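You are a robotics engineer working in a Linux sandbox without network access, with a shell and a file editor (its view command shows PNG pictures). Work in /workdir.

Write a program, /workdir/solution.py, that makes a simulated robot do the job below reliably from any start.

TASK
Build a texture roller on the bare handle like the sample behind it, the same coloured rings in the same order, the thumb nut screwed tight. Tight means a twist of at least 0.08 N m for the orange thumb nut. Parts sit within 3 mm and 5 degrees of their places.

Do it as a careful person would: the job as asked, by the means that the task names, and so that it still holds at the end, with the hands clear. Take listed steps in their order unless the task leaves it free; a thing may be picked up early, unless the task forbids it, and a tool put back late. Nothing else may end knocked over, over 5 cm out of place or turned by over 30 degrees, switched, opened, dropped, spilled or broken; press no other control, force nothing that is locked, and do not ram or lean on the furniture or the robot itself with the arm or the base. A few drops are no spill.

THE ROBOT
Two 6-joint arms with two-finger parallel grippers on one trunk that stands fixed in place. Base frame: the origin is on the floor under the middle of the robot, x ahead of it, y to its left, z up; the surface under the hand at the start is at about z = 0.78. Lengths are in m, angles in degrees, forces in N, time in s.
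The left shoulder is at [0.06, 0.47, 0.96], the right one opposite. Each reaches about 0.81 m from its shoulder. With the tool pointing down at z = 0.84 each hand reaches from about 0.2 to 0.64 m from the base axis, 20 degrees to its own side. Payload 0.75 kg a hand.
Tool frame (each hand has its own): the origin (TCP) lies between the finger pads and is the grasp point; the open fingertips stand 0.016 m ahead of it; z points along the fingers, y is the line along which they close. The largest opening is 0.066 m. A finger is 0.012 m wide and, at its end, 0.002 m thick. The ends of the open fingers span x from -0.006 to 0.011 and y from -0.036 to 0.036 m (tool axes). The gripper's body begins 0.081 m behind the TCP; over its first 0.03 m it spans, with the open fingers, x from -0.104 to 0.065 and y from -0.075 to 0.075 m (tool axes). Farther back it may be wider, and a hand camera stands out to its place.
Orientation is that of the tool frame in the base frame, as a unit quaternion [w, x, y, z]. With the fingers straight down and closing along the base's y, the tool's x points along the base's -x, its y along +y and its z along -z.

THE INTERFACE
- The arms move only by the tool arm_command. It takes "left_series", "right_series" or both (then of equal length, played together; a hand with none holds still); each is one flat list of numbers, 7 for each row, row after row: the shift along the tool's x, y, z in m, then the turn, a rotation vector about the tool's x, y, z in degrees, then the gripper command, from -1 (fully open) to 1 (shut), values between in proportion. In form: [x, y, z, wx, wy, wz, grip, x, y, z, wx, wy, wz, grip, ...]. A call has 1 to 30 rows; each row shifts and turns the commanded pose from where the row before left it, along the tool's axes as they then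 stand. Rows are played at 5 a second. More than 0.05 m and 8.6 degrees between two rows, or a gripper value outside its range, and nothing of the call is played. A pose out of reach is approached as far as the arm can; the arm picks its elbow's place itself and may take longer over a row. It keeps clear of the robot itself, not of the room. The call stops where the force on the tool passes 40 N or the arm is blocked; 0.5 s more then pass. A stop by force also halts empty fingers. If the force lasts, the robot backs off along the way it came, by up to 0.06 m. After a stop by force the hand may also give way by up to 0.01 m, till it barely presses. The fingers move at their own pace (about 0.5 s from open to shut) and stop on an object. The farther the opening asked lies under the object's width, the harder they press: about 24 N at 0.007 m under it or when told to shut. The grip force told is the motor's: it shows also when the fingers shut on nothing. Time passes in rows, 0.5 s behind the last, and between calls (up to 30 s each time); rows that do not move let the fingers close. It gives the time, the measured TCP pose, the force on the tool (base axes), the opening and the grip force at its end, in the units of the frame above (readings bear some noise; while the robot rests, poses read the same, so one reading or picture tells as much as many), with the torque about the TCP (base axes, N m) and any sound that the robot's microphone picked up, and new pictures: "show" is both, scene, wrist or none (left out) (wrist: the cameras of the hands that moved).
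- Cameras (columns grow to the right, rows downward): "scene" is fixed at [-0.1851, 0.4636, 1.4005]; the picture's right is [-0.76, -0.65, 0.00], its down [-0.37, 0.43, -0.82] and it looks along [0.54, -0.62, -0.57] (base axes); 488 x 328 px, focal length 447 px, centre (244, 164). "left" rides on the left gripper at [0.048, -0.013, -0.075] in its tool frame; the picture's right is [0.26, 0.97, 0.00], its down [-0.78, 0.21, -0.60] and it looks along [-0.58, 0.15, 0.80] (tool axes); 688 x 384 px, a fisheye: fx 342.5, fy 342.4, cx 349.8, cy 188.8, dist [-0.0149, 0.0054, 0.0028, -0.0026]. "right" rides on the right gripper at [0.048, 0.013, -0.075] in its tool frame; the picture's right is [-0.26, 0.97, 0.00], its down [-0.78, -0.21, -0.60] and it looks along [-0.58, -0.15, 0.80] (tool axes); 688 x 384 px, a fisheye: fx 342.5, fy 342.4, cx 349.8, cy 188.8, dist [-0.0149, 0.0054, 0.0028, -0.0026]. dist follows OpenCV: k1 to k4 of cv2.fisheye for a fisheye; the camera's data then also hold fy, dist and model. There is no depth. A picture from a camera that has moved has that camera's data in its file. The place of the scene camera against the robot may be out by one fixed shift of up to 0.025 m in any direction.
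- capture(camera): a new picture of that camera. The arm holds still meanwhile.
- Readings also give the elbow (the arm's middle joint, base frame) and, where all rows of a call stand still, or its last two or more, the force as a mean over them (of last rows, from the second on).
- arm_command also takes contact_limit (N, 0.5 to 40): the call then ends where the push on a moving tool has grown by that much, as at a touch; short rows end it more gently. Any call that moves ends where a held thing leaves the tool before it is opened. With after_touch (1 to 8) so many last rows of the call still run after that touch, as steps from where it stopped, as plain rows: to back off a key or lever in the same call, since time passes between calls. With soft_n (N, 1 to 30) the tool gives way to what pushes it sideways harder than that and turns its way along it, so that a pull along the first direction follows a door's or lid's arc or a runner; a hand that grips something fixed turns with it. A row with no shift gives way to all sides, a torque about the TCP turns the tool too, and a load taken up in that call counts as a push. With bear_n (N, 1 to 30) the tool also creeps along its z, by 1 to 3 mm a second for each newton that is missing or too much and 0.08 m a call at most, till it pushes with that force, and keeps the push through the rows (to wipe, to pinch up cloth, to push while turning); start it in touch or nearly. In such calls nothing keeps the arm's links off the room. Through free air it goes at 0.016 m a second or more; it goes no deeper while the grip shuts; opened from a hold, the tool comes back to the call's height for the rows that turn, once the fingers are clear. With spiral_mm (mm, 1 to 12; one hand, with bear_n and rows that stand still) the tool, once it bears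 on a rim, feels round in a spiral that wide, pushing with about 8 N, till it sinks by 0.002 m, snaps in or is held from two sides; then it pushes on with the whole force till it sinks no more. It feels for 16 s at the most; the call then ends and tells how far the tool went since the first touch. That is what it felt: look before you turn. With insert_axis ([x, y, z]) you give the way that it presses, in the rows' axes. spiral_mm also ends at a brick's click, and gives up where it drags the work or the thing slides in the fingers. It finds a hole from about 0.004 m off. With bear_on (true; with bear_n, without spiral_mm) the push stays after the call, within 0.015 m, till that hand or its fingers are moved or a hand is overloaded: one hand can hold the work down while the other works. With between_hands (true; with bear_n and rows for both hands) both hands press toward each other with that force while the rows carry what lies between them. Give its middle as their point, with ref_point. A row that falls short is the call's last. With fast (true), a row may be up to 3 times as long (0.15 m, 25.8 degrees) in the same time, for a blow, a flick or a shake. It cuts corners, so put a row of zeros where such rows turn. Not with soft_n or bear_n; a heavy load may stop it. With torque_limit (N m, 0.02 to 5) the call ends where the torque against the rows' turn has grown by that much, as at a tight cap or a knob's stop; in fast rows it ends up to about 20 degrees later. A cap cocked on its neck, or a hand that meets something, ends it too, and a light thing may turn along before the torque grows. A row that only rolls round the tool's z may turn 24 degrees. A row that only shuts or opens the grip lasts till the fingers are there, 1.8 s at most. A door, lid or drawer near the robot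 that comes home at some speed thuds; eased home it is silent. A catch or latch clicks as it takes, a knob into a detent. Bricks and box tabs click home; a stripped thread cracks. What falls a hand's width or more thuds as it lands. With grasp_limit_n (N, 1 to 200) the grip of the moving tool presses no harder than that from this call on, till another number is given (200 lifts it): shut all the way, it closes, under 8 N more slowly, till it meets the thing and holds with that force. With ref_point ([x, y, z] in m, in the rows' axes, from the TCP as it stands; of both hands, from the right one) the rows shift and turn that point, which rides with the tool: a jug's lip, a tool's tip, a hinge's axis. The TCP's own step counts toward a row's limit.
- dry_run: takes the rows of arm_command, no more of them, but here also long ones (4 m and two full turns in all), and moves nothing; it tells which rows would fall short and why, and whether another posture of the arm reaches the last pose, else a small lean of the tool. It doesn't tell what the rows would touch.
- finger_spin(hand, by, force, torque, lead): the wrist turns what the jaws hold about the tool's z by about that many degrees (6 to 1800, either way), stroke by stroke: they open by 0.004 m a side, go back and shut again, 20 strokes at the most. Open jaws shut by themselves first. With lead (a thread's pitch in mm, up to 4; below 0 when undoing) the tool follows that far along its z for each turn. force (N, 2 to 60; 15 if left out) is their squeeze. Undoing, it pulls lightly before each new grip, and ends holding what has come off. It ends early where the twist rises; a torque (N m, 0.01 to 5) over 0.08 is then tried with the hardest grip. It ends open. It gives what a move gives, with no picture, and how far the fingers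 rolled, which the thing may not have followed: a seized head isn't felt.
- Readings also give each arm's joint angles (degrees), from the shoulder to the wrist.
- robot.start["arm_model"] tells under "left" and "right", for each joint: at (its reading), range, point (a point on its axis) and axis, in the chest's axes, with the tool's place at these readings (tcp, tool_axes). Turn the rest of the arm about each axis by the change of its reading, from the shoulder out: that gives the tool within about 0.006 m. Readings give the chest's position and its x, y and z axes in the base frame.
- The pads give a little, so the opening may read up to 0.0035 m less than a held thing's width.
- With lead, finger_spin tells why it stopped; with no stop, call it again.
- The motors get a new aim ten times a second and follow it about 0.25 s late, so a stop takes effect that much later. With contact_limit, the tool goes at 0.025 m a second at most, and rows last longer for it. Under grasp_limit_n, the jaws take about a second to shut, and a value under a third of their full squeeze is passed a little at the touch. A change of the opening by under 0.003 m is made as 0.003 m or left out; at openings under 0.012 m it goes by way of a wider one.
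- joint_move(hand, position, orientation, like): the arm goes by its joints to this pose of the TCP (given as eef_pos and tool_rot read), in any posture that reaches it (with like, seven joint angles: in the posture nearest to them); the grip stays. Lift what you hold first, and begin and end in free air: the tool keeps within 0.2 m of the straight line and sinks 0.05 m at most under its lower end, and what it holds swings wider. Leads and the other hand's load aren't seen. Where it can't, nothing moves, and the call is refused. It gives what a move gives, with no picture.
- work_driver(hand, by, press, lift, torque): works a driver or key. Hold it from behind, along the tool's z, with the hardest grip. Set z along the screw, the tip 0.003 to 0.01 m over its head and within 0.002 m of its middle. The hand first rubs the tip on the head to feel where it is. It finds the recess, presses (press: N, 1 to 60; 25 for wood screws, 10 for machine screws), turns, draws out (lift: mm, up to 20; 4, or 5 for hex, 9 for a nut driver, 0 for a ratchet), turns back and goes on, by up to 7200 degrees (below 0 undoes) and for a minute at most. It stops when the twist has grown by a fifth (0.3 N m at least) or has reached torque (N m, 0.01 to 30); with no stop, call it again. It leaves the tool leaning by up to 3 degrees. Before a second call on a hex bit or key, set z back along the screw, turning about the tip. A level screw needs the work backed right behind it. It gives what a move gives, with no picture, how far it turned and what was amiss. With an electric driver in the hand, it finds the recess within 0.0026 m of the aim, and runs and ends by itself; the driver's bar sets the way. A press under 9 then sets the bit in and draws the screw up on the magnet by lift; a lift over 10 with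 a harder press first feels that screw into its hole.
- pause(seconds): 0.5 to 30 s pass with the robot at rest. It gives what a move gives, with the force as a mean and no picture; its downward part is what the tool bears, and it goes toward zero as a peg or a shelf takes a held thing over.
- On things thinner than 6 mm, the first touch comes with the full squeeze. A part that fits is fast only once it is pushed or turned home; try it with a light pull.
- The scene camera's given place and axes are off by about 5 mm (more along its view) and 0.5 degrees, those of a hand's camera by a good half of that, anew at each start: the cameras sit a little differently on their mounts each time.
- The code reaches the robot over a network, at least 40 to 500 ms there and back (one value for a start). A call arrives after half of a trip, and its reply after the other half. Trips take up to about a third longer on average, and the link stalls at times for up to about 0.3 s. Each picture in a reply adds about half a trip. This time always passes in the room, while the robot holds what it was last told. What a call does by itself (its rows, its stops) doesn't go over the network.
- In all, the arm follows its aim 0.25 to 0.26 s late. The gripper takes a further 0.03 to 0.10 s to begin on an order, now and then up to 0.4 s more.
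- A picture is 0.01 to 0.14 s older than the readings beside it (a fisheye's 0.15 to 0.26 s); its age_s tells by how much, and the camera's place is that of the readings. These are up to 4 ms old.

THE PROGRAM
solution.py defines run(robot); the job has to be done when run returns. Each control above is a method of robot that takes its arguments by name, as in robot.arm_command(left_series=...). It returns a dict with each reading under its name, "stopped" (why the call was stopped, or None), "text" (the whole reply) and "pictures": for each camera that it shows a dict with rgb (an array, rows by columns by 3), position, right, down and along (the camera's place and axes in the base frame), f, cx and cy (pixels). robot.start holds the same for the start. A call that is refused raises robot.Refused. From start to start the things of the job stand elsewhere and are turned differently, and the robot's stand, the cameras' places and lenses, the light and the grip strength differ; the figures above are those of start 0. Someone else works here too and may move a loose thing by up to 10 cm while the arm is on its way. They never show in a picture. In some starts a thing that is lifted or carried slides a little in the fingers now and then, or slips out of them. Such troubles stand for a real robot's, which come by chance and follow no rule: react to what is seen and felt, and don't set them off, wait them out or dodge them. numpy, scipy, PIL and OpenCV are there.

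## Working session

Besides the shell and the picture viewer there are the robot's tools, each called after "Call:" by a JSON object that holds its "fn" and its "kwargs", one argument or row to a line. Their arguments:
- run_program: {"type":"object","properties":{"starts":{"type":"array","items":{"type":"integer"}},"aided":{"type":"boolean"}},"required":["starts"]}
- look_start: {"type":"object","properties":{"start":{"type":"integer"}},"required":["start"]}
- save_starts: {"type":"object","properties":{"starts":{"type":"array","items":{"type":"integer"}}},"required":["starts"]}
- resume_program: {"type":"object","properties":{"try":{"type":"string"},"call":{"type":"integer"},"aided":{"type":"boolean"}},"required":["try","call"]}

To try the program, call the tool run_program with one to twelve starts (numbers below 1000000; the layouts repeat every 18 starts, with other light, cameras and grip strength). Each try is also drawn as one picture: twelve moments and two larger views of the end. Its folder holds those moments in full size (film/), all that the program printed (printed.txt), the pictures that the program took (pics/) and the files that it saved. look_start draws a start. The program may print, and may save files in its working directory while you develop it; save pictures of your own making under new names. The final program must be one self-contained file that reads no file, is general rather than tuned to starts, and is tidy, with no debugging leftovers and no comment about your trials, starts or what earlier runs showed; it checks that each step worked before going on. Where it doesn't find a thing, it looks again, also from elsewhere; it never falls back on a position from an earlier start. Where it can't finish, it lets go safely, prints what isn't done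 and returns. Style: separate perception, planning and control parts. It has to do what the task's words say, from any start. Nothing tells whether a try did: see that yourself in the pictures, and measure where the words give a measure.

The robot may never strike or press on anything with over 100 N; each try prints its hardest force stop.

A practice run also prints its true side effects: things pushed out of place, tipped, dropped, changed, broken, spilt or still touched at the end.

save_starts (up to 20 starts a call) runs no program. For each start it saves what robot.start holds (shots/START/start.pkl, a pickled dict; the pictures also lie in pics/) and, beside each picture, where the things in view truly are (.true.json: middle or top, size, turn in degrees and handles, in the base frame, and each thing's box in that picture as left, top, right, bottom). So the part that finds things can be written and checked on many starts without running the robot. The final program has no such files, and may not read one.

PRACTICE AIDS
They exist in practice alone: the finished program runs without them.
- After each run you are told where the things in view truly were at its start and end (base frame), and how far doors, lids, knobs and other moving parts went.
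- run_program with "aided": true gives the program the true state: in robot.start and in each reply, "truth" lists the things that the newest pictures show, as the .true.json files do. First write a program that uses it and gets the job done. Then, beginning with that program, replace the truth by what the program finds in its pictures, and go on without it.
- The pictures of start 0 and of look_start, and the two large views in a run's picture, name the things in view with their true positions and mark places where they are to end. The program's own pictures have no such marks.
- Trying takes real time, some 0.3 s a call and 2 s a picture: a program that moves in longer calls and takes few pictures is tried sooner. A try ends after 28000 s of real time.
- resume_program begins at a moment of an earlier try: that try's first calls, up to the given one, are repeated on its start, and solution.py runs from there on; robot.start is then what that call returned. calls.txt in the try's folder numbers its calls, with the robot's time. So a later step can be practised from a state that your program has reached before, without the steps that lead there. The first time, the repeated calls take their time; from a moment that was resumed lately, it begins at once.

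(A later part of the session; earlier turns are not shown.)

Call:
{"fn": "run_program", "kwargs": {
  "starts": [114,115,116,117,118,119],
  "aided": true
}}

```text
start 114: the program ran to its end; ended at 1651 s after 797 calls; force stops 0; side effects: none; picture: runs/051_start114/film.png
truly, at the start (base frame, m): square core middle [0.342, -0.246, 0.822], turned -39.0 degrees; blue texture ring middle [0.368, 0.203, 0.795], turned -90.0 degrees; yellow texture ring middle [0.446, 0.123, 0.795], turned -90.0 degrees; red texture ring middle [0.29, 0.203, 0.795], turned -90.0 degrees; green texture ring middle [0.29, 0.123, 0.795], turned -90.0 degrees; black texture ring middle [0.446, 0.203, 0.795], turned -90.0 degrees; white end disc middle [0.418, -0.257, 0.799], turned -90.0 degrees; steel washer middle [0.323, -0.193, 0.798], turned -90.0 degrees; orange thumb nut middle [0.375, -0.324, 0.787], turned -23.0 degrees; sample roller middle [0.446, -0.049, 0.842], turned -90.0 degrees; bare roller handle middle [0.318, -0.053, 0.84], turned -90.0 degrees; roller board middle [0.368, -0.025, 0.79], turned -90.0 degrees; purple texture ring middle [0.368, 0.123, 0.795], turned -90.0 degrees; black marker middle [0.553, -0.298, 0.788], turned -137.0 degrees; ochre paint tube cap middle [0.613, -0.24, 0.799], turned 118.0 degrees; white paper scrap middle [0.604, -0.196, 0.78], its own corners [[0.57, -0.192, 0.78], [0.578, -0.256, 0.78], [0.633, -0.18, 0.78], [0.633, -0.153, 0.78]], 100% lying open
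truly, at the end (base frame, m): blue texture ring middle [0.317, 0.015, 0.818], turned -137.0 degrees; yellow texture ring middle [0.317, 0.014, 0.83], turned -46.0 degrees; red texture ring middle [0.317, 0.015, 0.842], turned -46.0 degrees; green texture ring middle [0.317, 0.015, 0.854], turned -136.0 degrees; black texture ring middle [0.318, 0.015, 0.866], turned -46.0 degrees; white end disc middle [0.318, 0.015, 0.875], turned -111.0 degrees; steel washer middle [0.322, -0.052, 0.804], turned -18.0 degrees; orange thumb nut middle [0.375, -0.324, 0.787], turned -23.0 degrees; purple texture ring middle [0.368, 0.122, 0.795], turned -90.0 degrees; black marker middle [0.55, -0.297, 0.788], turned -138.0 degrees; bare roller handle middle [0.317, -0.053, 0.84], turned -90.0 degrees; ochre paint tube cap middle [0.613, -0.24, 0.799], turned 118.0 degrees; roller board middle [0.367, -0.026, 0.79], turned -90.0 degrees; white paper scrap middle [0.604, -0.196, 0.78], its own corners [[0.57, -0.192, 0.78], [0.578, -0.256, 0.78], [0.633, -0.18, 0.78], [0.633, -0.153, 0.78]], 100% lying open
truly, parts that move: punch button slides from 0 (shut) to 4 (open) mm: -0 at the start, -0 to -0 on the way, -0 at the end
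104 Trying again, as practice drop.
104 The yellow has slipped out of the fingers.
226 Trying again, as practice drop.
226 The black has slipped out of the fingers.
309 Trying again, as practice drop.
309 The washer has slipped out of the fingers.
370 Trying again, as the right hand is held up.
374 Trying again, as the washer has moved.
379 Trying again, as the washer has moved.
493 Trying again, as no hand can take the washer.
493 Trying again, as no hand can take the washer.
493 Trying again, as no hand can take the washer.
553 Trying again, as the washer has moved.
558 Trying again, as the washer has moved.
605 Trying again, as the washer has moved.
719 Trying again, as the fingers missed the washer.
730 Trying again, as the fingers missed the washer.
739 Trying again, as the fingers missed the washer.
796 Trying again, as no hand can take the washer.
796 Trying again, as no hand can take the washer.
796 Trying again, as no hand can take the washer.
796 Giving up, as the washer does not go on. Not done: put on the washer, put on the nut, tighten the nut.
797 end cpu 321

start 115: the program ran to its end; ended at 967 s after 568 calls; force stops 0; side effects: none; picture: runs/051_start115/film.png
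truly, at the start (base frame, m): square core middle [0.363, -0.2, 0.822], turned 52.0 degrees; blue texture ring middle [0.468, 0.253, 0.795], turned -90.0 degrees; yellow texture ring middle [0.546, 0.173, 0.795], turned -90.0 degrees; red texture ring middle [0.39, 0.253, 0.795], turned -90.0 degrees; green texture ring middle [0.39, 0.173, 0.795], turned -90.0 degrees; black texture ring middle [0.546, 0.253, 0.795], turned -90.0 degrees; white end disc middle [0.518, -0.207, 0.799], turned -90.0 degrees; steel washer middle [0.423, -0.143, 0.798], turned -90.0 degrees; orange thumb nut middle [0.546, -0.275, 0.787], turned 27.0 degrees; bare roller handle middle [0.418, -0.003, 0.84], turned -90.0 degrees; purple texture ring middle [0.468, 0.173, 0.795], turned -90.0 degrees; roller board middle [0.468, 0.025, 0.79], turned -90.0 degrees; sample roller middle [0.546, 0.001, 0.842], turned -90.0 degrees; black marker middle [0.653, -0.248, 0.788], turned -137.0 degrees; ochre paint tube cap middle [0.713, -0.19, 0.799], turned 118.0 degrees; white paper scrap middle [0.704, -0.146, 0.78], its own corners [[0.67, -0.142, 0.78], [0.678, -0.206, 0.78], [0.733, -0.13, 0.78], [0.733, -0.103, 0.78]], 100% lying open
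truly, at the end (base frame, m): blue texture ring middle [0.418, 0.065, 0.818], turned 179.0 degrees; yellow texture ring middle [0.418, 0.065, 0.83], turned -91.0 degrees; red texture ring middle [0.418, 0.065, 0.842], turned 179.0 degrees; green texture ring middle [0.418, 0.065, 0.854], turned 179.0 degrees; black texture ring middle [0.418, 0.065, 0.866], turned -91.0 degrees; white end disc middle [0.418, 0.065, 0.875], turned -151.0 degrees; orange thumb nut middle [0.417, 0.065, 0.888], turned -64.0 degrees; purple texture ring middle [0.467, 0.172, 0.795], turned -90.0 degrees
truly, parts that move: punch button slides from 0 (shut) to 4 (open) mm: -0 at the start, -0 to -0 on the way, -0 at the end
117 Trying again, as practice drop.
117 The yellow has slipped out of the fingers.
247 Trying again, as practice drop.
247 The black has slipped out of the fingers.
340 Trying again, as practice drop.
340 The washer has slipped out of the fingers.
395 Trying again, as practice drop.
395 The nut has slipped out of the fingers.
565 The roller is built (blue, yellow, red, green, black); the nut took a twist of 0.41 N m.
568 end cpu 122

start 116: the program ran to its end; ended at 1232 s after 603 calls; force stops 0; side effects: none; picture: runs/051_start116/film.png
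truly, at the start (base frame, m): square core middle [0.267, 0.035, 0.822], turned -105.0 degrees; blue texture ring middle [0.368, 0.303, 0.795], turned -90.0 degrees; yellow texture ring middle [0.446, 0.223, 0.795], turned -90.0 degrees; red texture ring middle [0.29, 0.303, 0.795], turned -90.0 degrees; green texture ring middle [0.29, 0.223, 0.795], turned -90.0 degrees; black texture ring middle [0.446, 0.303, 0.795], turned -90.0 degrees; white end disc middle [0.418, -0.157, 0.799], turned -90.0 degrees; steel washer middle [0.323, -0.093, 0.798], turned -90.0 degrees; orange thumb nut middle [0.341, -0.175, 0.796], turned 47.0 degrees; sample roller middle [0.446, 0.051, 0.842], turned -90.0 degrees; bare roller handle middle [0.318, 0.047, 0.84], turned -90.0 degrees; purple texture ring middle [0.368, 0.223, 0.795], turned -90.0 degrees; roller board middle [0.368, 0.075, 0.79], turned -90.0 degrees; black ink pad lid middle [0.593, -0.024, 0.794], turned -138.0 degrees; black ink pad middle [0.593, -0.024, 0.787], turned -138.0 degrees; black marker middle [0.553, -0.198, 0.788], turned -137.0 degrees
truly, at the end (base frame, m): blue texture ring middle [0.317, 0.115, 0.818], turned -151.0 degrees; yellow texture ring middle [0.317, 0.115, 0.83], turned -61.0 degrees; red texture ring middle [0.317, 0.114, 0.842], turned -151.0 degrees; green texture ring middle [0.317, 0.114, 0.854], turned -151.0 degrees; black texture ring middle [0.317, 0.114, 0.866], turned -61.0 degrees; white end disc middle [0.317, 0.115, 0.875], turned 135.0 degrees; steel washer middle [0.317, 0.115, 0.879], turned 40.0 degrees; orange thumb nut middle [0.317, 0.115, 0.888], turned 137.0 degrees; purple texture ring middle [0.368, 0.222, 0.795], turned -90.0 degrees; sample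 roller middle [0.445, 0.05, 0.842], turned -90.0 degrees; black marker middle [0.553, -0.198, 0.788], turned -137.0 degrees; roller board middle [0.367, 0.074, 0.79], turned -90.0 degrees; bare roller handle middle [0.317, 0.047, 0.84], turned -90.0 degrees; sponge middle [0.64, 0.285, 0.796]
107 Trying again, as practice drop.
107 The yellow has slipped out of the fingers.
246 Trying again, as practice drop.
246 The black has slipped out of the fingers.
347 Trying again, as practice drop.
347 The washer has slipped out of the fingers.
384 Trying again, as no hand can take the washer.
384 Trying again, as no hand can take the washer.
384 Trying again, as no hand can take the washer.
454 Trying again, as practice drop.
454 The nut has slipped out of the fingers.
601 The roller is built (blue, yellow, red, green, black); the nut took a twist of 0.27 N m.
603 end cpu 166

start 117: the program ran to its end; ended at 1446 s after 833 calls; force stops 0; side effects: none; picture: runs/051_start117/film.png
truly, at the start (base frame, m): square core middle [0.288, -0.23, 0.822], turned 126.0 degrees; blue texture ring middle [0.368, 0.253, 0.795], turned -90.0 degrees; yellow texture ring middle [0.446, 0.173, 0.795], turned -90.0 degrees; red texture ring middle [0.29, 0.253, 0.795], turned -90.0 degrees; green texture ring middle [0.29, 0.173, 0.795], turned -90.0 degrees; black texture ring middle [0.446, 0.253, 0.795], turned -90.0 degrees; white end disc middle [0.418, -0.207, 0.799], turned -90.0 degrees; steel washer middle [0.323, -0.143, 0.798], turned -90.0 degrees; orange thumb nut middle [0.42, -0.305, 0.787], turned 102.0 degrees; sample roller middle [0.446, 0.001, 0.842], turned -90.0 degrees; purple texture ring middle [0.368, 0.173, 0.795], turned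 -90.0 degrees; bare roller handle middle [0.318, -0.003, 0.84], turned -90.0 degrees; roller board middle [0.368, 0.025, 0.79], turned -90.0 degrees; black marker middle [0.553, -0.248, 0.788], turned -137.0 degrees; ochre paint tube cap middle [0.613, -0.19, 0.799], turned 118.0 degrees; black ink pad lid middle [0.593, -0.074, 0.794], turned -138.0 degrees
truly, at the end (base frame, m): blue texture ring middle [0.317, 0.065, 0.818], turned -163.0 degrees; yellow texture ring middle [0.317, 0.065, 0.83], turned 107.0 degrees; red texture ring middle [0.317, 0.065, 0.842], turned -163.0 degrees; green texture ring middle [0.317, 0.065, 0.854], turned -73.0 degrees; black texture ring middle [0.317, 0.065, 0.866], turned -163.0 degrees; white end disc middle [0.317, 0.064, 0.875], turned -78.0 degrees; orange thumb nut middle [0.317, 0.064, 0.888], turned -33.0 degrees; purple texture ring middle [0.366, 0.172, 0.795], turned -90.0 degrees; black marker middle [0.553, -0.247, 0.788], turned -137.0 degrees; sample roller middle [0.445, 0.0, 0.842], turned -90.0 degrees; ochre paint tube cap middle [0.613, -0.19, 0.799], turned 118.0 degrees; roller board middle [0.367, 0.024, 0.79], turned -90.0 degrees; bare roller handle middle [0.317, -0.003, 0.84], turned -91.0 degrees; sponge middle [0.64, 0.235, 0.796]
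truly, parts that move: punch button slides from 0 (shut) to 4 (open) mm: -0 at the start, -0 to -0 on the way, -0 at the end
88 Trying again, as practice drop.
88 The yellow has slipped out of the fingers.
140 Trying again, as the red has moved.
208 Trying again, as the left hand is held up.
242 Trying again, as the left hand is held up.
270 Trying again, as the left hand is held up.
325 Trying again, as practice drop.
325 The black has slipped out of the fingers.
417 Trying again, as practice drop.
417 The washer has slipped out of the fingers.
462 Trying again, as no hand can take the washer.
462 Trying again, as no hand can take the washer.
462 Trying again, as no hand can take the washer.
526 Trying again, as the right hand is held up.
530 Trying again, as the washer has moved.
576 Trying again, as the washer has moved.
664 Trying again, as practice drop.
664 The nut has slipped out of the fingers.
831 The roller is built (blue, yellow, red, green, black); the nut took a twist of 0.27 N m.
833 end cpu 218

start 118: the program ran to its end; ended at 1455 s after 712 calls; force stops 0; side effects: black marker was pushed out of place; picture: runs/051_start118/film.png
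truly, at the start (base frame, m): square core middle [0.386, -0.005, 0.822], turned -65.0 degrees; blue texture ring middle [0.368, 0.203, 0.795], turned -90.0 degrees; yellow texture ring middle [0.446, 0.123, 0.795], turned -90.0 degrees; red texture ring middle [0.29, 0.203, 0.795], turned -90.0 degrees; green texture ring middle [0.29, 0.123, 0.795], turned -90.0 degrees; black texture ring middle [0.446, 0.203, 0.795], turned -90.0 degrees; white end disc middle [0.418, -0.257, 0.799], turned -90.0 degrees; steel washer middle [0.323, -0.193, 0.798], turned -90.0 degrees; orange thumb nut middle [0.341, -0.338, 0.787], turned -159.0 degrees; purple texture ring middle [0.368, 0.123, 0.795], turned -90.0 degrees; sample roller middle [0.446, -0.049, 0.842], turned -90.0 degrees; bare roller handle middle [0.318, -0.053, 0.84], turned -90.0 degrees; roller board middle [0.368, -0.025, 0.79], turned -90.0 degrees; sponge middle [0.64, 0.185, 0.796]; black ink pad lid middle [0.593, -0.124, 0.794], turned -138.0 degrees; black ink pad middle [0.593, -0.124, 0.787], turned -138.0 degrees
truly, at the end (base frame, m): blue texture ring middle [0.316, 0.015, 0.818], turned -152.0 degrees; yellow texture ring middle [0.316, 0.014, 0.83], turned -151.0 degrees; red texture ring middle [0.316, 0.014, 0.842], turned -62.0 degrees; green texture ring middle [0.316, 0.014, 0.854], turned -152.0 degrees; black texture ring middle [0.316, 0.014, 0.866], turned 118.0 degrees; white end disc middle [0.317, 0.014, 0.875], turned 1.0 degrees; steel washer middle [0.32, -0.072, 0.804], turned -38.0 degrees; orange thumb nut middle [0.341, -0.338, 0.787], turned -159.0 degrees; purple texture ring middle [0.367, 0.122, 0.795], turned -90.0 degrees; black marker middle [0.554, -0.299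, 0.788], turned -140.0 degrees; bare roller handle middle [0.316, -0.053, 0.84], turned -90.0 degrees; ochre paint tube cap middle [0.613, -0.24, 0.799], turned 118.0 degrees; roller board middle [0.366, -0.026, 0.79], turned -90.0 degrees; white paper scrap middle [0.604, -0.196, 0.78], its own corners [[0.57, -0.191, 0.78], [0.578, -0.256, 0.78], [0.633, -0.18, 0.78], [0.633, -0.153, 0.78]], 100% lying open; sample roller middle [0.444, -0.05, 0.842], turned -90.0 degrees
truly, parts that move: punch button slides from 0 (shut) to 4 (open) mm: -0 at the start, -0 to -0 on the way, -0 at the end
98 Trying again, as practice drop.
98 The yellow has slipped out of the fingers.
181 Trying again, as the green is no longer where it was.
239 Trying again, as practice drop.
239 The black has slipped out of the fingers.
326 Trying again, as practice drop.
326 The washer has slipped out of the fingers.
392 Trying again, as the right hand is held up.
403 Trying again, as the right hand is held up.
405 Trying again, as the washer is no longer where it was.
535 Trying again, as no hand can take the washer.
535 Trying again, as no hand can take the washer.
535 Trying again, as no hand can take the washer.
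594 Trying again, as the washer is no longer where it was.
640 Trying again, as the washer has moved.
711 Giving up, as the washer is nowhere in sight. Not done: put on the washer, put on the nut, tighten the nut.
712 end cpu 237

start 119: the program ran to its end; ended at 1018 s after 593 calls; force stops 0; side effects: none; picture: runs/051_start119/film.png
truly, at the start (base frame, m): square core middle [0.416, -0.095, 0.822], turned -98.0 degrees; blue texture ring middle [0.518, 0.353, 0.795], turned -90.0 degrees; yellow texture ring middle [0.596, 0.273, 0.795], turned -90.0 degrees; red texture ring middle [0.44, 0.353, 0.795], turned -90.0 degrees; green texture ring middle [0.44, 0.273, 0.795], turned -90.0 degrees; black texture ring middle [0.596, 0.353, 0.795], turned -90.0 degrees; white end disc middle [0.568, -0.107, 0.799], turned -90.0 degrees; steel washer middle [0.473, -0.043, 0.798], turned -90.0 degrees; orange thumb nut middle [0.465, -0.235, 0.787], turned -71.0 degrees; bare roller handle middle [0.468, 0.097, 0.84], turned -90.0 degrees; purple texture ring middle [0.518, 0.273, 0.795], turned -90.0 degrees; roller board middle [0.518, 0.125, 0.79], turned -90.0 degrees; sample roller middle [0.596, 0.101, 0.842], turned -90.0 degrees
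truly, at the end (base frame, m): blue texture ring middle [0.466, 0.167, 0.818], turned -126.0 degrees; yellow texture ring middle [0.466, 0.167, 0.83], turned -36.0 degrees; red texture ring middle [0.466, 0.167, 0.842], turned -126.0 degrees; green texture ring middle [0.466, 0.167, 0.854], turned -126.0 degrees; black texture ring middle [0.466, 0.167, 0.866], turned 144.0 degrees; white end disc middle [0.467, 0.167, 0.875], turned -111.0 degrees; orange thumb nut middle [0.467, 0.167, 0.888], turned 75.0 degrees; purple texture ring middle [0.518, 0.275, 0.795], turned -91.0 degrees; bare roller handle middle [0.467, 0.099, 0.84], turned -91.0 degrees; roller board middle [0.517, 0.126, 0.79], turned -90.0 degrees; sample roller middle [0.595, 0.102, 0.842], turned -90.0 degrees
145 Trying again, as practice drop.
145 The yellow has slipped out of the fingers.
267 Trying again, as practice drop.
267 The black has slipped out of the fingers.
391 Trying again, as practice drop.
391 The washer has slipped out of the fingers.
438 Trying again, as practice drop.
438 The nut has slipped out of the fingers.
591 The roller is built (blue, yellow, red, green, black); the nut took a twist of 0.29 N m.
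593 end cpu 127
```

```bash
cd /workdir; for s in 114 116 117 118; do echo == $s; sed -n '/DROP washer/,/MOUNTED washer/p' runs/051_start$s/log.txt | grep "find True\|watch \|PRINT\|shut" | sed 's/  */ /g' | cut -c1-150 | grep -v "Trying again, as no hand" | head -42; done
```

```text
== 114
 307 449 PRINT DROP washer[right] [-46.3 -26.9] z142.2 yaw72 tilt0.4 inhand[ 3. 0. 11.6]
 309 452 shut 0.0
 309 452 PRINT Trying again, as practice drop.
 309 452 PRINT The washer has slipped out of the fingers.
 343 530 find True washer[board] [ 52.7 -82.9] z14.9 yaw-1 tilt11.8 b0.87 TRUE [-45. -26.] z[14. 17.] yaw-18.0 tilt0
 346 539 watch False washer unknown b0.00 fix0.69 TRUE [-45. -26.] z[14. 17.] yaw-18.0 tilt0
 349 548 find True washer[board] [ 53.1 -82.3] z15.2 yaw-1 tilt15.9 b0.84 TRUE [-45. -26.] z[14. 17.] yaw-18.0 tilt0
 352 557 watch False washer unknown b0.00 fix0.69 TRUE [-45. -26.] z[14. 17.] yaw-18.0 tilt0
 354 562 find True washer[board] [ 146.1 -312.6] z2.0 yaw1 tilt14.7 b0.77 TRUE [-45. -26.] z[14. 17.] yaw-18.0 tilt0
 356 569 watch True washer[board] [ 142.5 -313.1] z1.8 yaw4 tilt33.2 b0.75 fix0.80 TRUE [-45. -26.] z[14. 17.] yaw-18.0 tilt0
 359 578 watch True washer[board] [ 141.8 -312.8] z0.7 yaw4 tilt32.2 b0.51 fix0.00 TRUE [-45. -26.] z[14. 17.] yaw-18.0 tilt0
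 361 580 watch True washer[board] [ 141.9 -313. ] z-0.0 yaw4 tilt28.1 b0.48 fix0.00 TRUE [-45. -26.] z[14. 17.] yaw-18.0 tilt0
 370 590 PRINT Trying again, as the right hand is held up.
 372 597 watch True washer[board] [ 140.6 -311.7] z0.2 yaw5 tilt32.6 b0.46 fix0.00 TRUE [-45. -26.] z[14. 17.] yaw-18.0 tilt0
 374 599 watch True washer[board] [ 139.3 -311. ] z0.6 yaw11 tilt48.6 b0.48 fix0.00 TRUE [-45. -26.] z[14. 17.] yaw-18.0 tilt0
 374 599 PRINT Trying again, as the washer has moved.
 377 617 watch True washer[board] [ 139.7 -310. ] z-1.3 yaw15 tilt58.7 b0.46 fix0.67 TRUE [-45. -26.] z[14. 17.] yaw-18.0 tilt0
 379 631 watch False washer unknown b0.00 fix0.60 TRUE [-45. -26.] z[14. 17.] yaw-18.0 tilt0
 379 631 PRINT Trying again, as the washer has moved.
 417 720 find True washer[board] [ 140. -308.9] z-6.2 yaw0 tilt10.7 b0.83 TRUE [-45. -26.] z[14. 17.] yaw-18.0 tilt0
 419 726 watch False washer unknown b0.00 fix0.82 TRUE [-45. -26.] z[14. 17.] yaw-18.0 tilt0
 422 734 find True washer[board] [ 53.4 -82.3] z15.0 yaw-1 tilt15.0 b0.85 TRUE [-45. -26.] z[14. 17.] yaw-18.0 tilt0
 425 744 watch False washer unknown b0.00 fix0.68 TRUE [-45. -26.] z[14. 17.] yaw-18.0 tilt0
 431 759 find True washer[board] [ 140.5 -310.6] z-4.6 yaw1 tilt17.7 b0.66 TRUE [-45. -26.] z[14. 17.] yaw-18.0 tilt0
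 433 762 watch True washer[board] [ 140.3 -310.5] z-4.8 yaw1 tilt37.8 b0.73 fix0.82 TRUE [-45. -26.] z[14. 17.] yaw-18.0 tilt0
 469 842 find True washer[board] [ -48.4 -163. ] z11.1 yaw1 tilt18.2 b0.68 TRUE [-45. -26.] z[14. 17.] yaw-18.0 tilt0
 471 847 watch False washer unknown b0.00 fix0.65 TRUE [-45. -26.] z[14. 17.] yaw-18.0 tilt0
 474 855 find True washer[board] [37. -8.] z12.2 yaw-0 tilt3.2 b0.71 TRUE [-45. -26.] z[14. 17.] yaw-18.0 tilt0
 477 864 watch True washer[board] [ 44.1 -12.6] z0.0 yaw-1 tilt0.0 b0.70 fix0.67 TRUE [-45. -26.] z[14. 17.] yaw-18.0 tilt0
 480 872 find True washer[board] [ 42.2 -70.1] z4.5 yaw1 tilt18.1 b0.73 TRUE [-45. -26.] z[14. 17.] yaw-18.0 tilt0
 483 880 watch False washer unknown b0.00 fix0.66 TRUE [-45. -26.] z[14. 17.] yaw-18.0 tilt0
 487 888 find True washer[board] [ 37.6 -24.7] z10.5 yaw0 tilt6.3 b0.68 TRUE [-45. -26.] z[14. 17.] yaw-18.0 tilt0
 489 892 watch True washer[board] [ 44.2 -13. ] z0.1 yaw-0 tilt0.0 b0.66 fix0.67 TRUE [-45. -26.] z[14. 17.] yaw-18.0 tilt0
 491 896 find True washer[board] [ 44.6 -13.5] z0.0 yaw-0 tilt0.0 b0.67 TRUE [-45. -26.] z[14. 17.] yaw-18.0 tilt0
 493 901 watch True washer[board] [ 44.2 -12.7] z0.0 yaw-0 tilt0.0 b0.70 fix0.67 TRUE [-45. -26.] z[14. 17.] yaw-18.0 tilt0
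 516 956 find True washer[board] [-88.1 292.1] z-9.0 yaw-0 tilt0.0 b0.85 TRUE [-45. -26.] z[14. 17.] yaw-18.0 tilt0
 518 960 watch False washer unknown b0.00 fix0.73 TRUE [-45. -26.] z[14. 17.] yaw-18.0 tilt0
 526 979 find True washer[board] [40. -6.3] z12.3 yaw-1 tilt6.3 b0.72 TRUE [-45. -26.] z[14. 17.] yaw-18.0 tilt0
 529 988 watch False washer unknown b0.00 fix0.67 TRUE [-45. -26.] z[14. 17.] yaw-18.0 tilt0
 532 997 find True washer[board] [ 148.5 -321.9] z-8.9 yaw-0 tilt0.0 b0.67 TRUE [-45. -26.] z[14. 17.] yaw-18.0 tilt0
 535 1006 watch False washer unknown b0.00 fix0.81 TRUE [-45. -26.] z[14. 17.] yaw-18.0 tilt0
 543 1029 find True washer[board] [ 145.7 -307.4] z2.2 yaw1 tilt14.0 b0.76 TRUE [-45. -26.] z[14. 17.] yaw-18.0 tilt0
== 116
 345 633 PRINT DROP washer[left] [-50.6 37. ] z130.4 yaw135 tilt0.7 axle[-0.6 -3.1] inhand[ 2.2 -0. 11.5]
 347 637 shut 0.0
 347 637 PRINT Trying again, as practice drop.
 347 637 PRINT The washer has slipped out of the fingers.
 382 731 find True washer[board] [ 43.2 -11.3] z0.1 yaw-0 tilt0.1 b0.66 TRUE [-50. 40.] z[ 87. 110.] yaw34.0 tilt48
 384 737 watch True washer[board] [ 44.2 -12.7] z0.0 yaw-0 tilt0.0 b0.67 fix0.64 TRUE [-50. 40.] z[ 87. 110.] yaw34.0 tilt48
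 386 744 find True washer[handle] [-49.7 40.3] z92.2 yaw0 tilt0.7 axle[0.3 0.4] b0.81 TRUE [-50. 40.] z[ 87. 110.] yaw34.0 tilt48
 388 749 watch False washer unknown b0.00 fix0.62 TRUE [-50. 40.] z[ 87. 110.] yaw34.0 tilt48
 422 845 find True washer[board] [ -1.1 145.7] z11.3 yaw-0 tilt13.1 b0.66 TRUE [-50. 40.] z[ 87. 110.] yaw34.0 tilt48
 424 851 watch False washer unknown b0.00 fix0.60 TRUE [-50. 40.] z[ 87. 110.] yaw34.0 tilt48
 432 875 find True washer[board] [ 137.5 -305.2] z-0.2 yaw0 tilt7.8 b0.84 TRUE [-50. 40.] z[ 87. 110.] yaw34.0 tilt48
 435 884 watch True washer[board] [ 142. -313.] z1.2 yaw2 tilt31.5 b0.73 fix0.79 TRUE [-50. 40.] z[ 87. 110.] yaw34.0 tilt48
 440 900 find True washer[handle] [-49.9 39.9] z94.9 yaw0 tilt2.1 axle[ 0.1 -0.1] b0.81 TRUE [-50. 40.] z[ 87. 110.] yaw34.0 tilt48
 442 905 watch True washer[handle] [-49. 40.7] z88.6 yaw0 tilt0.2 axle[1. 0.7] b0.68 fix0.61 TRUE [-50. 40.] z[ 87. 110.] yaw34.0 tilt48
== 117
 415 596 PRINT DROP washer[right] [-47.8 -0.9] z139.6 yaw-23 tilt0.7 inhand[ 3.1 -0. 14.1]
 417 600 shut 0.0
 417 600 PRINT Trying again, as practice drop.
 417 600 PRINT The washer has slipped out of the fingers.
 453 686 find True washer[board] [ 52.7 -83.1] z14.9 yaw-1 tilt14.6 b0.88 TRUE [-45. -5.] z[14. 17.] yaw-112.0 tilt0
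 456 695 watch False washer unknown b0.00 fix0.61 TRUE [-45. -5.] z[14. 17.] yaw-112.0 tilt0
 459 704 find True washer[board] [ 43.8 -11.8] z0.0 yaw-0 tilt0.0 b0.68 TRUE [-45. -5.] z[14. 17.] yaw-112.0 tilt0
 462 714 watch True washer[board] [ 44.3 -12.8] z0.2 yaw-0 tilt1.7 b0.67 fix0.62 TRUE [-45. -5.] z[14. 17.] yaw-112.0 tilt0
 476 753 find True washer[board] [ 144.5 -310.1] z-6.0 yaw0 tilt15.6 b0.86 TRUE [-45. -5.] z[14. 17.] yaw-112.0 tilt0
 478 758 watch False washer unknown b0.00 fix0.79 TRUE [-45. -5.] z[14. 17.] yaw-112.0 tilt0
 499 804 find True washer[board] [37.5 -9.4] z12.4 yaw-0 tilt4.9 b0.70 TRUE [-45. -5.] z[14. 17.] yaw-112.0 tilt0
 502 814 watch False washer unknown b0.00 fix0.66 TRUE [-45. -5.] z[14. 17.] yaw-112.0 tilt0
 510 834 find True washer[board] [ 143.3 -309.3] z-6.1 yaw0 tilt9.6 b0.81 TRUE [-45. -5.] z[14. 17.] yaw-112.0 tilt0
 512 840 watch True washer[board] [ 144.7 -311.6] z-5.4 yaw4 tilt30.9 b0.71 fix0.80 TRUE [-45. -5.] z[14. 17.] yaw-112.0 tilt0
 515 851 watch True washer[board] [ 142. -313.8] z-5.1 yaw4 tilt29.7 b0.51 fix0.00 TRUE [-45. -5.] z[14. 17.] yaw-112.0 tilt0
 517 856 watch True washer[board] [ 141.7 -314.7] z-5.8 yaw3 tilt25.8 b0.48 fix0.00 TRUE [-45. -5.] z[14. 17.] yaw-112.0 tilt0
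 526 865 PRINT Trying again, as the right hand is held up.
 528 872 watch True washer[board] [ 141.2 -313.4] z-6.4 yaw3 tilt23.4 b0.52 fix0.00 TRUE [-45. -5.] z[14. 17.] yaw-112.0 tilt0
 530 877 watch False washer unknown b0.00 fix0.00 TRUE [-45. -5.] z[14. 17.] yaw-112.0 tilt0
 530 877 PRINT Trying again, as the washer has moved.
 565 957 find True washer[board] [ 141.4 -309.2] z1.8 yaw0 tilt3.3 b0.68 TRUE [-45. -5.] z[14. 17.] yaw-112.0 tilt0
 567 963 watch False washer unknown b0.00 fix0.79 TRUE [-45. -5.] z[14. 17.] yaw-112.0 tilt0
 569 968 find True washer[board] [ 142.8 -308.8] z-6.1 yaw0 tilt10.4 b0.79 TRUE [-45. -5.] z[14. 17.] yaw-112.0 tilt0
 571 974 watch True washer[board] [ 144.1 -310.4] z-5.6 yaw5 tilt31.7 b0.67 fix0.79 TRUE [-45. -5.] z[14. 17.] yaw-112.0 tilt0
 574 985 watch True washer[board] [ 141.4 -312.9] z-5.5 yaw4 tilt30.0 b0.50 fix0.00 TRUE [-45. -5.] z[14. 17.] yaw-112.0 tilt0
 576 989 watch True washer[board] [ 142.6 -313.9] z-4.6 yaw13 tilt40.0 b0.53 fix0.00 TRUE [-45. -5.] z[14. 17.] yaw-112.0 tilt0
 576 989 PRINT Trying again, as the washer has moved.
 597 1035 find True washer[board] [-43.8 -6.5] z16.2 yaw-0 tilt0.8 b0.87 TRUE [-45. -5.] z[14. 17.] yaw-112.0 tilt0
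 599 1039 watch True washer[board] [-44.7 -4.5] z14.6 yaw-0 tilt3.3 b0.97 fix0.59 TRUE [-45. -5.] z[14. 17.] yaw-112.0 tilt0
 603 1053 watch True washer[board] [-44.3 -5.3] z15.6 yaw0 tilt2.5 b0.93 fix0.69 TRUE [-45. -5.] z[14. 17.] yaw-112.0 tilt0
 619 1070 watch True washer[board] [-43.7 -5.9] z17.3 yaw1 tilt3.4 b1.03 fix0.75 TRUE [-45. -5.] z[14. 17.] yaw-112.0 tilt0
 625 1077 shut 18.7
 628 1086 watch True washer[left] [-49.4 40.5] z122.5 yaw-165 tilt0.6 axle[-0.2 0. ] inhand[ 2.7 -0.2 13.8] b0.98 fix0.60 TRUE [-49. 39.] z[119. 124.]
 636 1094 watch True washer[left] [-49.1 40. ] z108.8 yaw-165 tilt1.3 axle[ 0. -0.5] inhand[ 2.6 -0.3 14. ] b1.00 fix0.58 TRUE [-49. 38.] z[106. 111.]
 647 1104 watch True washer[left] [-49.3 39.7] z94.8 yaw-166 tilt1.2 axle[-0.2 -0.7] inhand[ 2.3 -0.3 14.4] b0.76 fix0.56 TRUE [-49. 38.] z[92. 97.] y
 650 1107 watch True washer[handle] [-49.4 40.5] z88.5 yaw-0 tilt0.4 axle[0.1 0.1] b0.97 fix0.61 TRUE [-50. 40.] z[88. 91.] yaw84.0 tilt0
== 118
 324 501 PRINT DROP washer[right] [-46.8 -45.4] z141.9 yaw27 tilt0.1 inhand[ 3.2 -0. 13.4]
 326 504 shut 0.0
 326 504 PRINT Trying again, as practice drop.
 326 504 PRINT The washer has slipped out of the fingers.
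 354 565 find True washer[board] [-86.2 282.1] z3.5 yaw1 tilt12.1 b0.83 TRUE [-46. -46.] z[14. 17.] yaw-38.0 tilt0
 356 568 watch False washer unknown b0.00 fix0.66 TRUE [-46. -46.] z[14. 17.] yaw-38.0 tilt0
 362 584 find True washer[board] [ 52.1 -84. ] z14.8 yaw-1 tilt10.9 b0.83 TRUE [-46. -46.] z[14. 17.] yaw-38.0 tilt0
 365 593 watch False washer unknown b0.00 fix0.70 TRUE [-46. -46.] z[14. 17.] yaw-38.0 tilt0
 368 602 find True washer[board] [ 52.9 -82.6] z15.1 yaw-1 tilt15.2 b0.85 TRUE [-46. -46.] z[14. 17.] yaw-38.0 tilt0
 371 611 watch False washer unknown b0.00 fix0.70 TRUE [-46. -46.] z[14. 17.] yaw-38.0 tilt0
 373 617 find True washer[board] [ 148.7 -312.5] z0.7 yaw1 tilt11.3 b0.67 TRUE [-46. -46.] z[14. 17.] yaw-38.0 tilt0
 375 623 watch True washer[board] [ 144.7 -312.1] z0.1 yaw4 tilt31.9 b0.72 fix0.78 TRUE [-46. -46.] z[14. 17.] yaw-38.0 tilt0
 379 635 watch True washer[board] [ 144.1 -311.6] z-0.5 yaw5 tilt35.4 b0.52 fix0.94 TRUE [-46. -46.] z[14. 17.] yaw-38.0 tilt0
 381 638 watch True washer[board] [ 144.1 -312.5] z-1.3 yaw4 tilt31.3 b0.52 fix0.00 TRUE [-46. -46.] z[14. 17.] yaw-38.0 tilt0
 392 650 PRINT Trying again, as the right hand is held up.
 394 658 watch True washer[board] [ 142.1 -310.2] z-2.6 yaw5 tilt34.4 b0.51 fix0.93 TRUE [-46. -46.] z[14. 17.] yaw-38.0 tilt0
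 396 662 watch True washer[board] [ 141.3 -311.1] z-4.1 yaw5 tilt34.8 b0.46 fix0.00 TRUE [-46. -46.] z[14. 17.] yaw-38.0 tilt0
 403 670 PRINT Trying again, as the right hand is held up.
 405 680 watch False washer unknown b0.00 fix0.00 TRUE [-46. -46.] z[14. 17.] yaw-38.0 tilt0
 405 680 PRINT Trying again, as the washer is no longer where it was.
 412 694 find True washer[board] [ 171.8 -289.9] z1.9 yaw2 tilt20.6 b0.83 TRUE [-46. -46.] z[14. 17.] yaw-38.0 tilt0
 414 699 watch False washer unknown b0.00 fix0.75 TRUE [-46. -46.] z[14. 17.] yaw-38.0 tilt0
 435 752 find True washer[board] [-86.7 281.9] z2.7 yaw1 tilt13.0 b0.84 TRUE [-46. -46.] z[14. 17.] yaw-38.0 tilt0
 437 756 watch False washer unknown b0.00 fix0.64 TRUE [-46. -46.] z[14. 17.] yaw-38.0 tilt0
 446 776 find True washer[board] [ -48.7 -163.4] z10.9 yaw1 tilt18.2 b0.67 TRUE [-46. -46.] z[14. 17.] yaw-38.0 tilt0
 448 782 watch False washer unknown b0.00 fix0.61 TRUE [-46. -46.] z[14. 17.] yaw-38.0 tilt0
 453 794 find True washer[board] [38.6 -0.4] z11.8 yaw0 tilt9.9 b0.76 TRUE [-46. -46.] z[14. 17.] yaw-38.0 tilt0
 456 802 watch True washer[board] [ 44.2 -12.2] z0.0 yaw0 tilt0.0 b0.67 fix0.66 TRUE [-46. -46.] z[14. 17.] yaw-38.0 tilt0
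 464 818 find True washer[board] [ 148.6 -312.1] z-9.0 yaw-0 tilt0.0 b0.67 TRUE [-46. -46.] z[14. 17.] yaw-38.0 tilt0
 466 823 watch False washer unknown b0.00 fix0.79 TRUE [-46. -46.] z[14. 17.] yaw-38.0 tilt0
 468 828 find True washer[board] [ 52.7 -86. ] z14.8 yaw-0 tilt8.9 b0.82 TRUE [-46. -46.] z[14. 17.] yaw-38.0 tilt0
 470 833 watch False washer unknown b0.00 fix0.70 TRUE [-46. -46.] z[14. 17.] yaw-38.0 tilt0
 473 840 find True washer[board] [41.6 -7.8] z4.8 yaw-0 tilt7.0 b0.67 TRUE [-46. -46.] z[14. 17.] yaw-38.0 tilt0
 476 849 watch True washer[board] [ 44.3 -12.3] z0.0 yaw-1 tilt0.0 b0.69 fix0.66 TRUE [-46. -46.] z[14. 17.] yaw-38.0 tilt0
 507 923 find True washer[board] [39.4 -6.5] z12.4 yaw-0 tilt7.0 b0.71 TRUE [-46. -46.] z[14. 17.] yaw-38.0 tilt0
 510 932 watch False washer unknown b0.00 fix0.67 TRUE [-46. -46.] z[14. 17.] yaw-38.0 tilt0
 513 942 find True washer[board] [ 53.2 -83.1] z14.7 yaw-1 tilt14.0 b0.86 TRUE [-46. -46.] z[14. 17.] yaw-38.0 tilt0
 516 951 watch False washer unknown b0.00 fix0.70 TRUE [-46. -46.] z[14. 17.] yaw-38.0 tilt0
 521 965 find True washer[board] [38.4 -0.1] z11.7 yaw0 tilt8.5 b0.74 TRUE [-46. -46.] z[14. 17.] yaw-38.0 tilt0
 524 973 watch False washer unknown b0.00 fix0.64 TRUE [-46. -46.] z[14. 17.] yaw-38.0 tilt0
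 530 987 find True washer[board] [ 43.9 -12.1] z0.0 yaw-0 tilt0.0 b0.71 TRUE [-46. -46.] z[14. 17.] yaw-38.0 tilt0
 532 991 watch True washer[board] [ 44. -12.1] z0.5 yaw-0 tilt15.7 b0.69 fix0.65 TRUE [-46. -46.] z[14. 17.] yaw-38.0 tilt0
```

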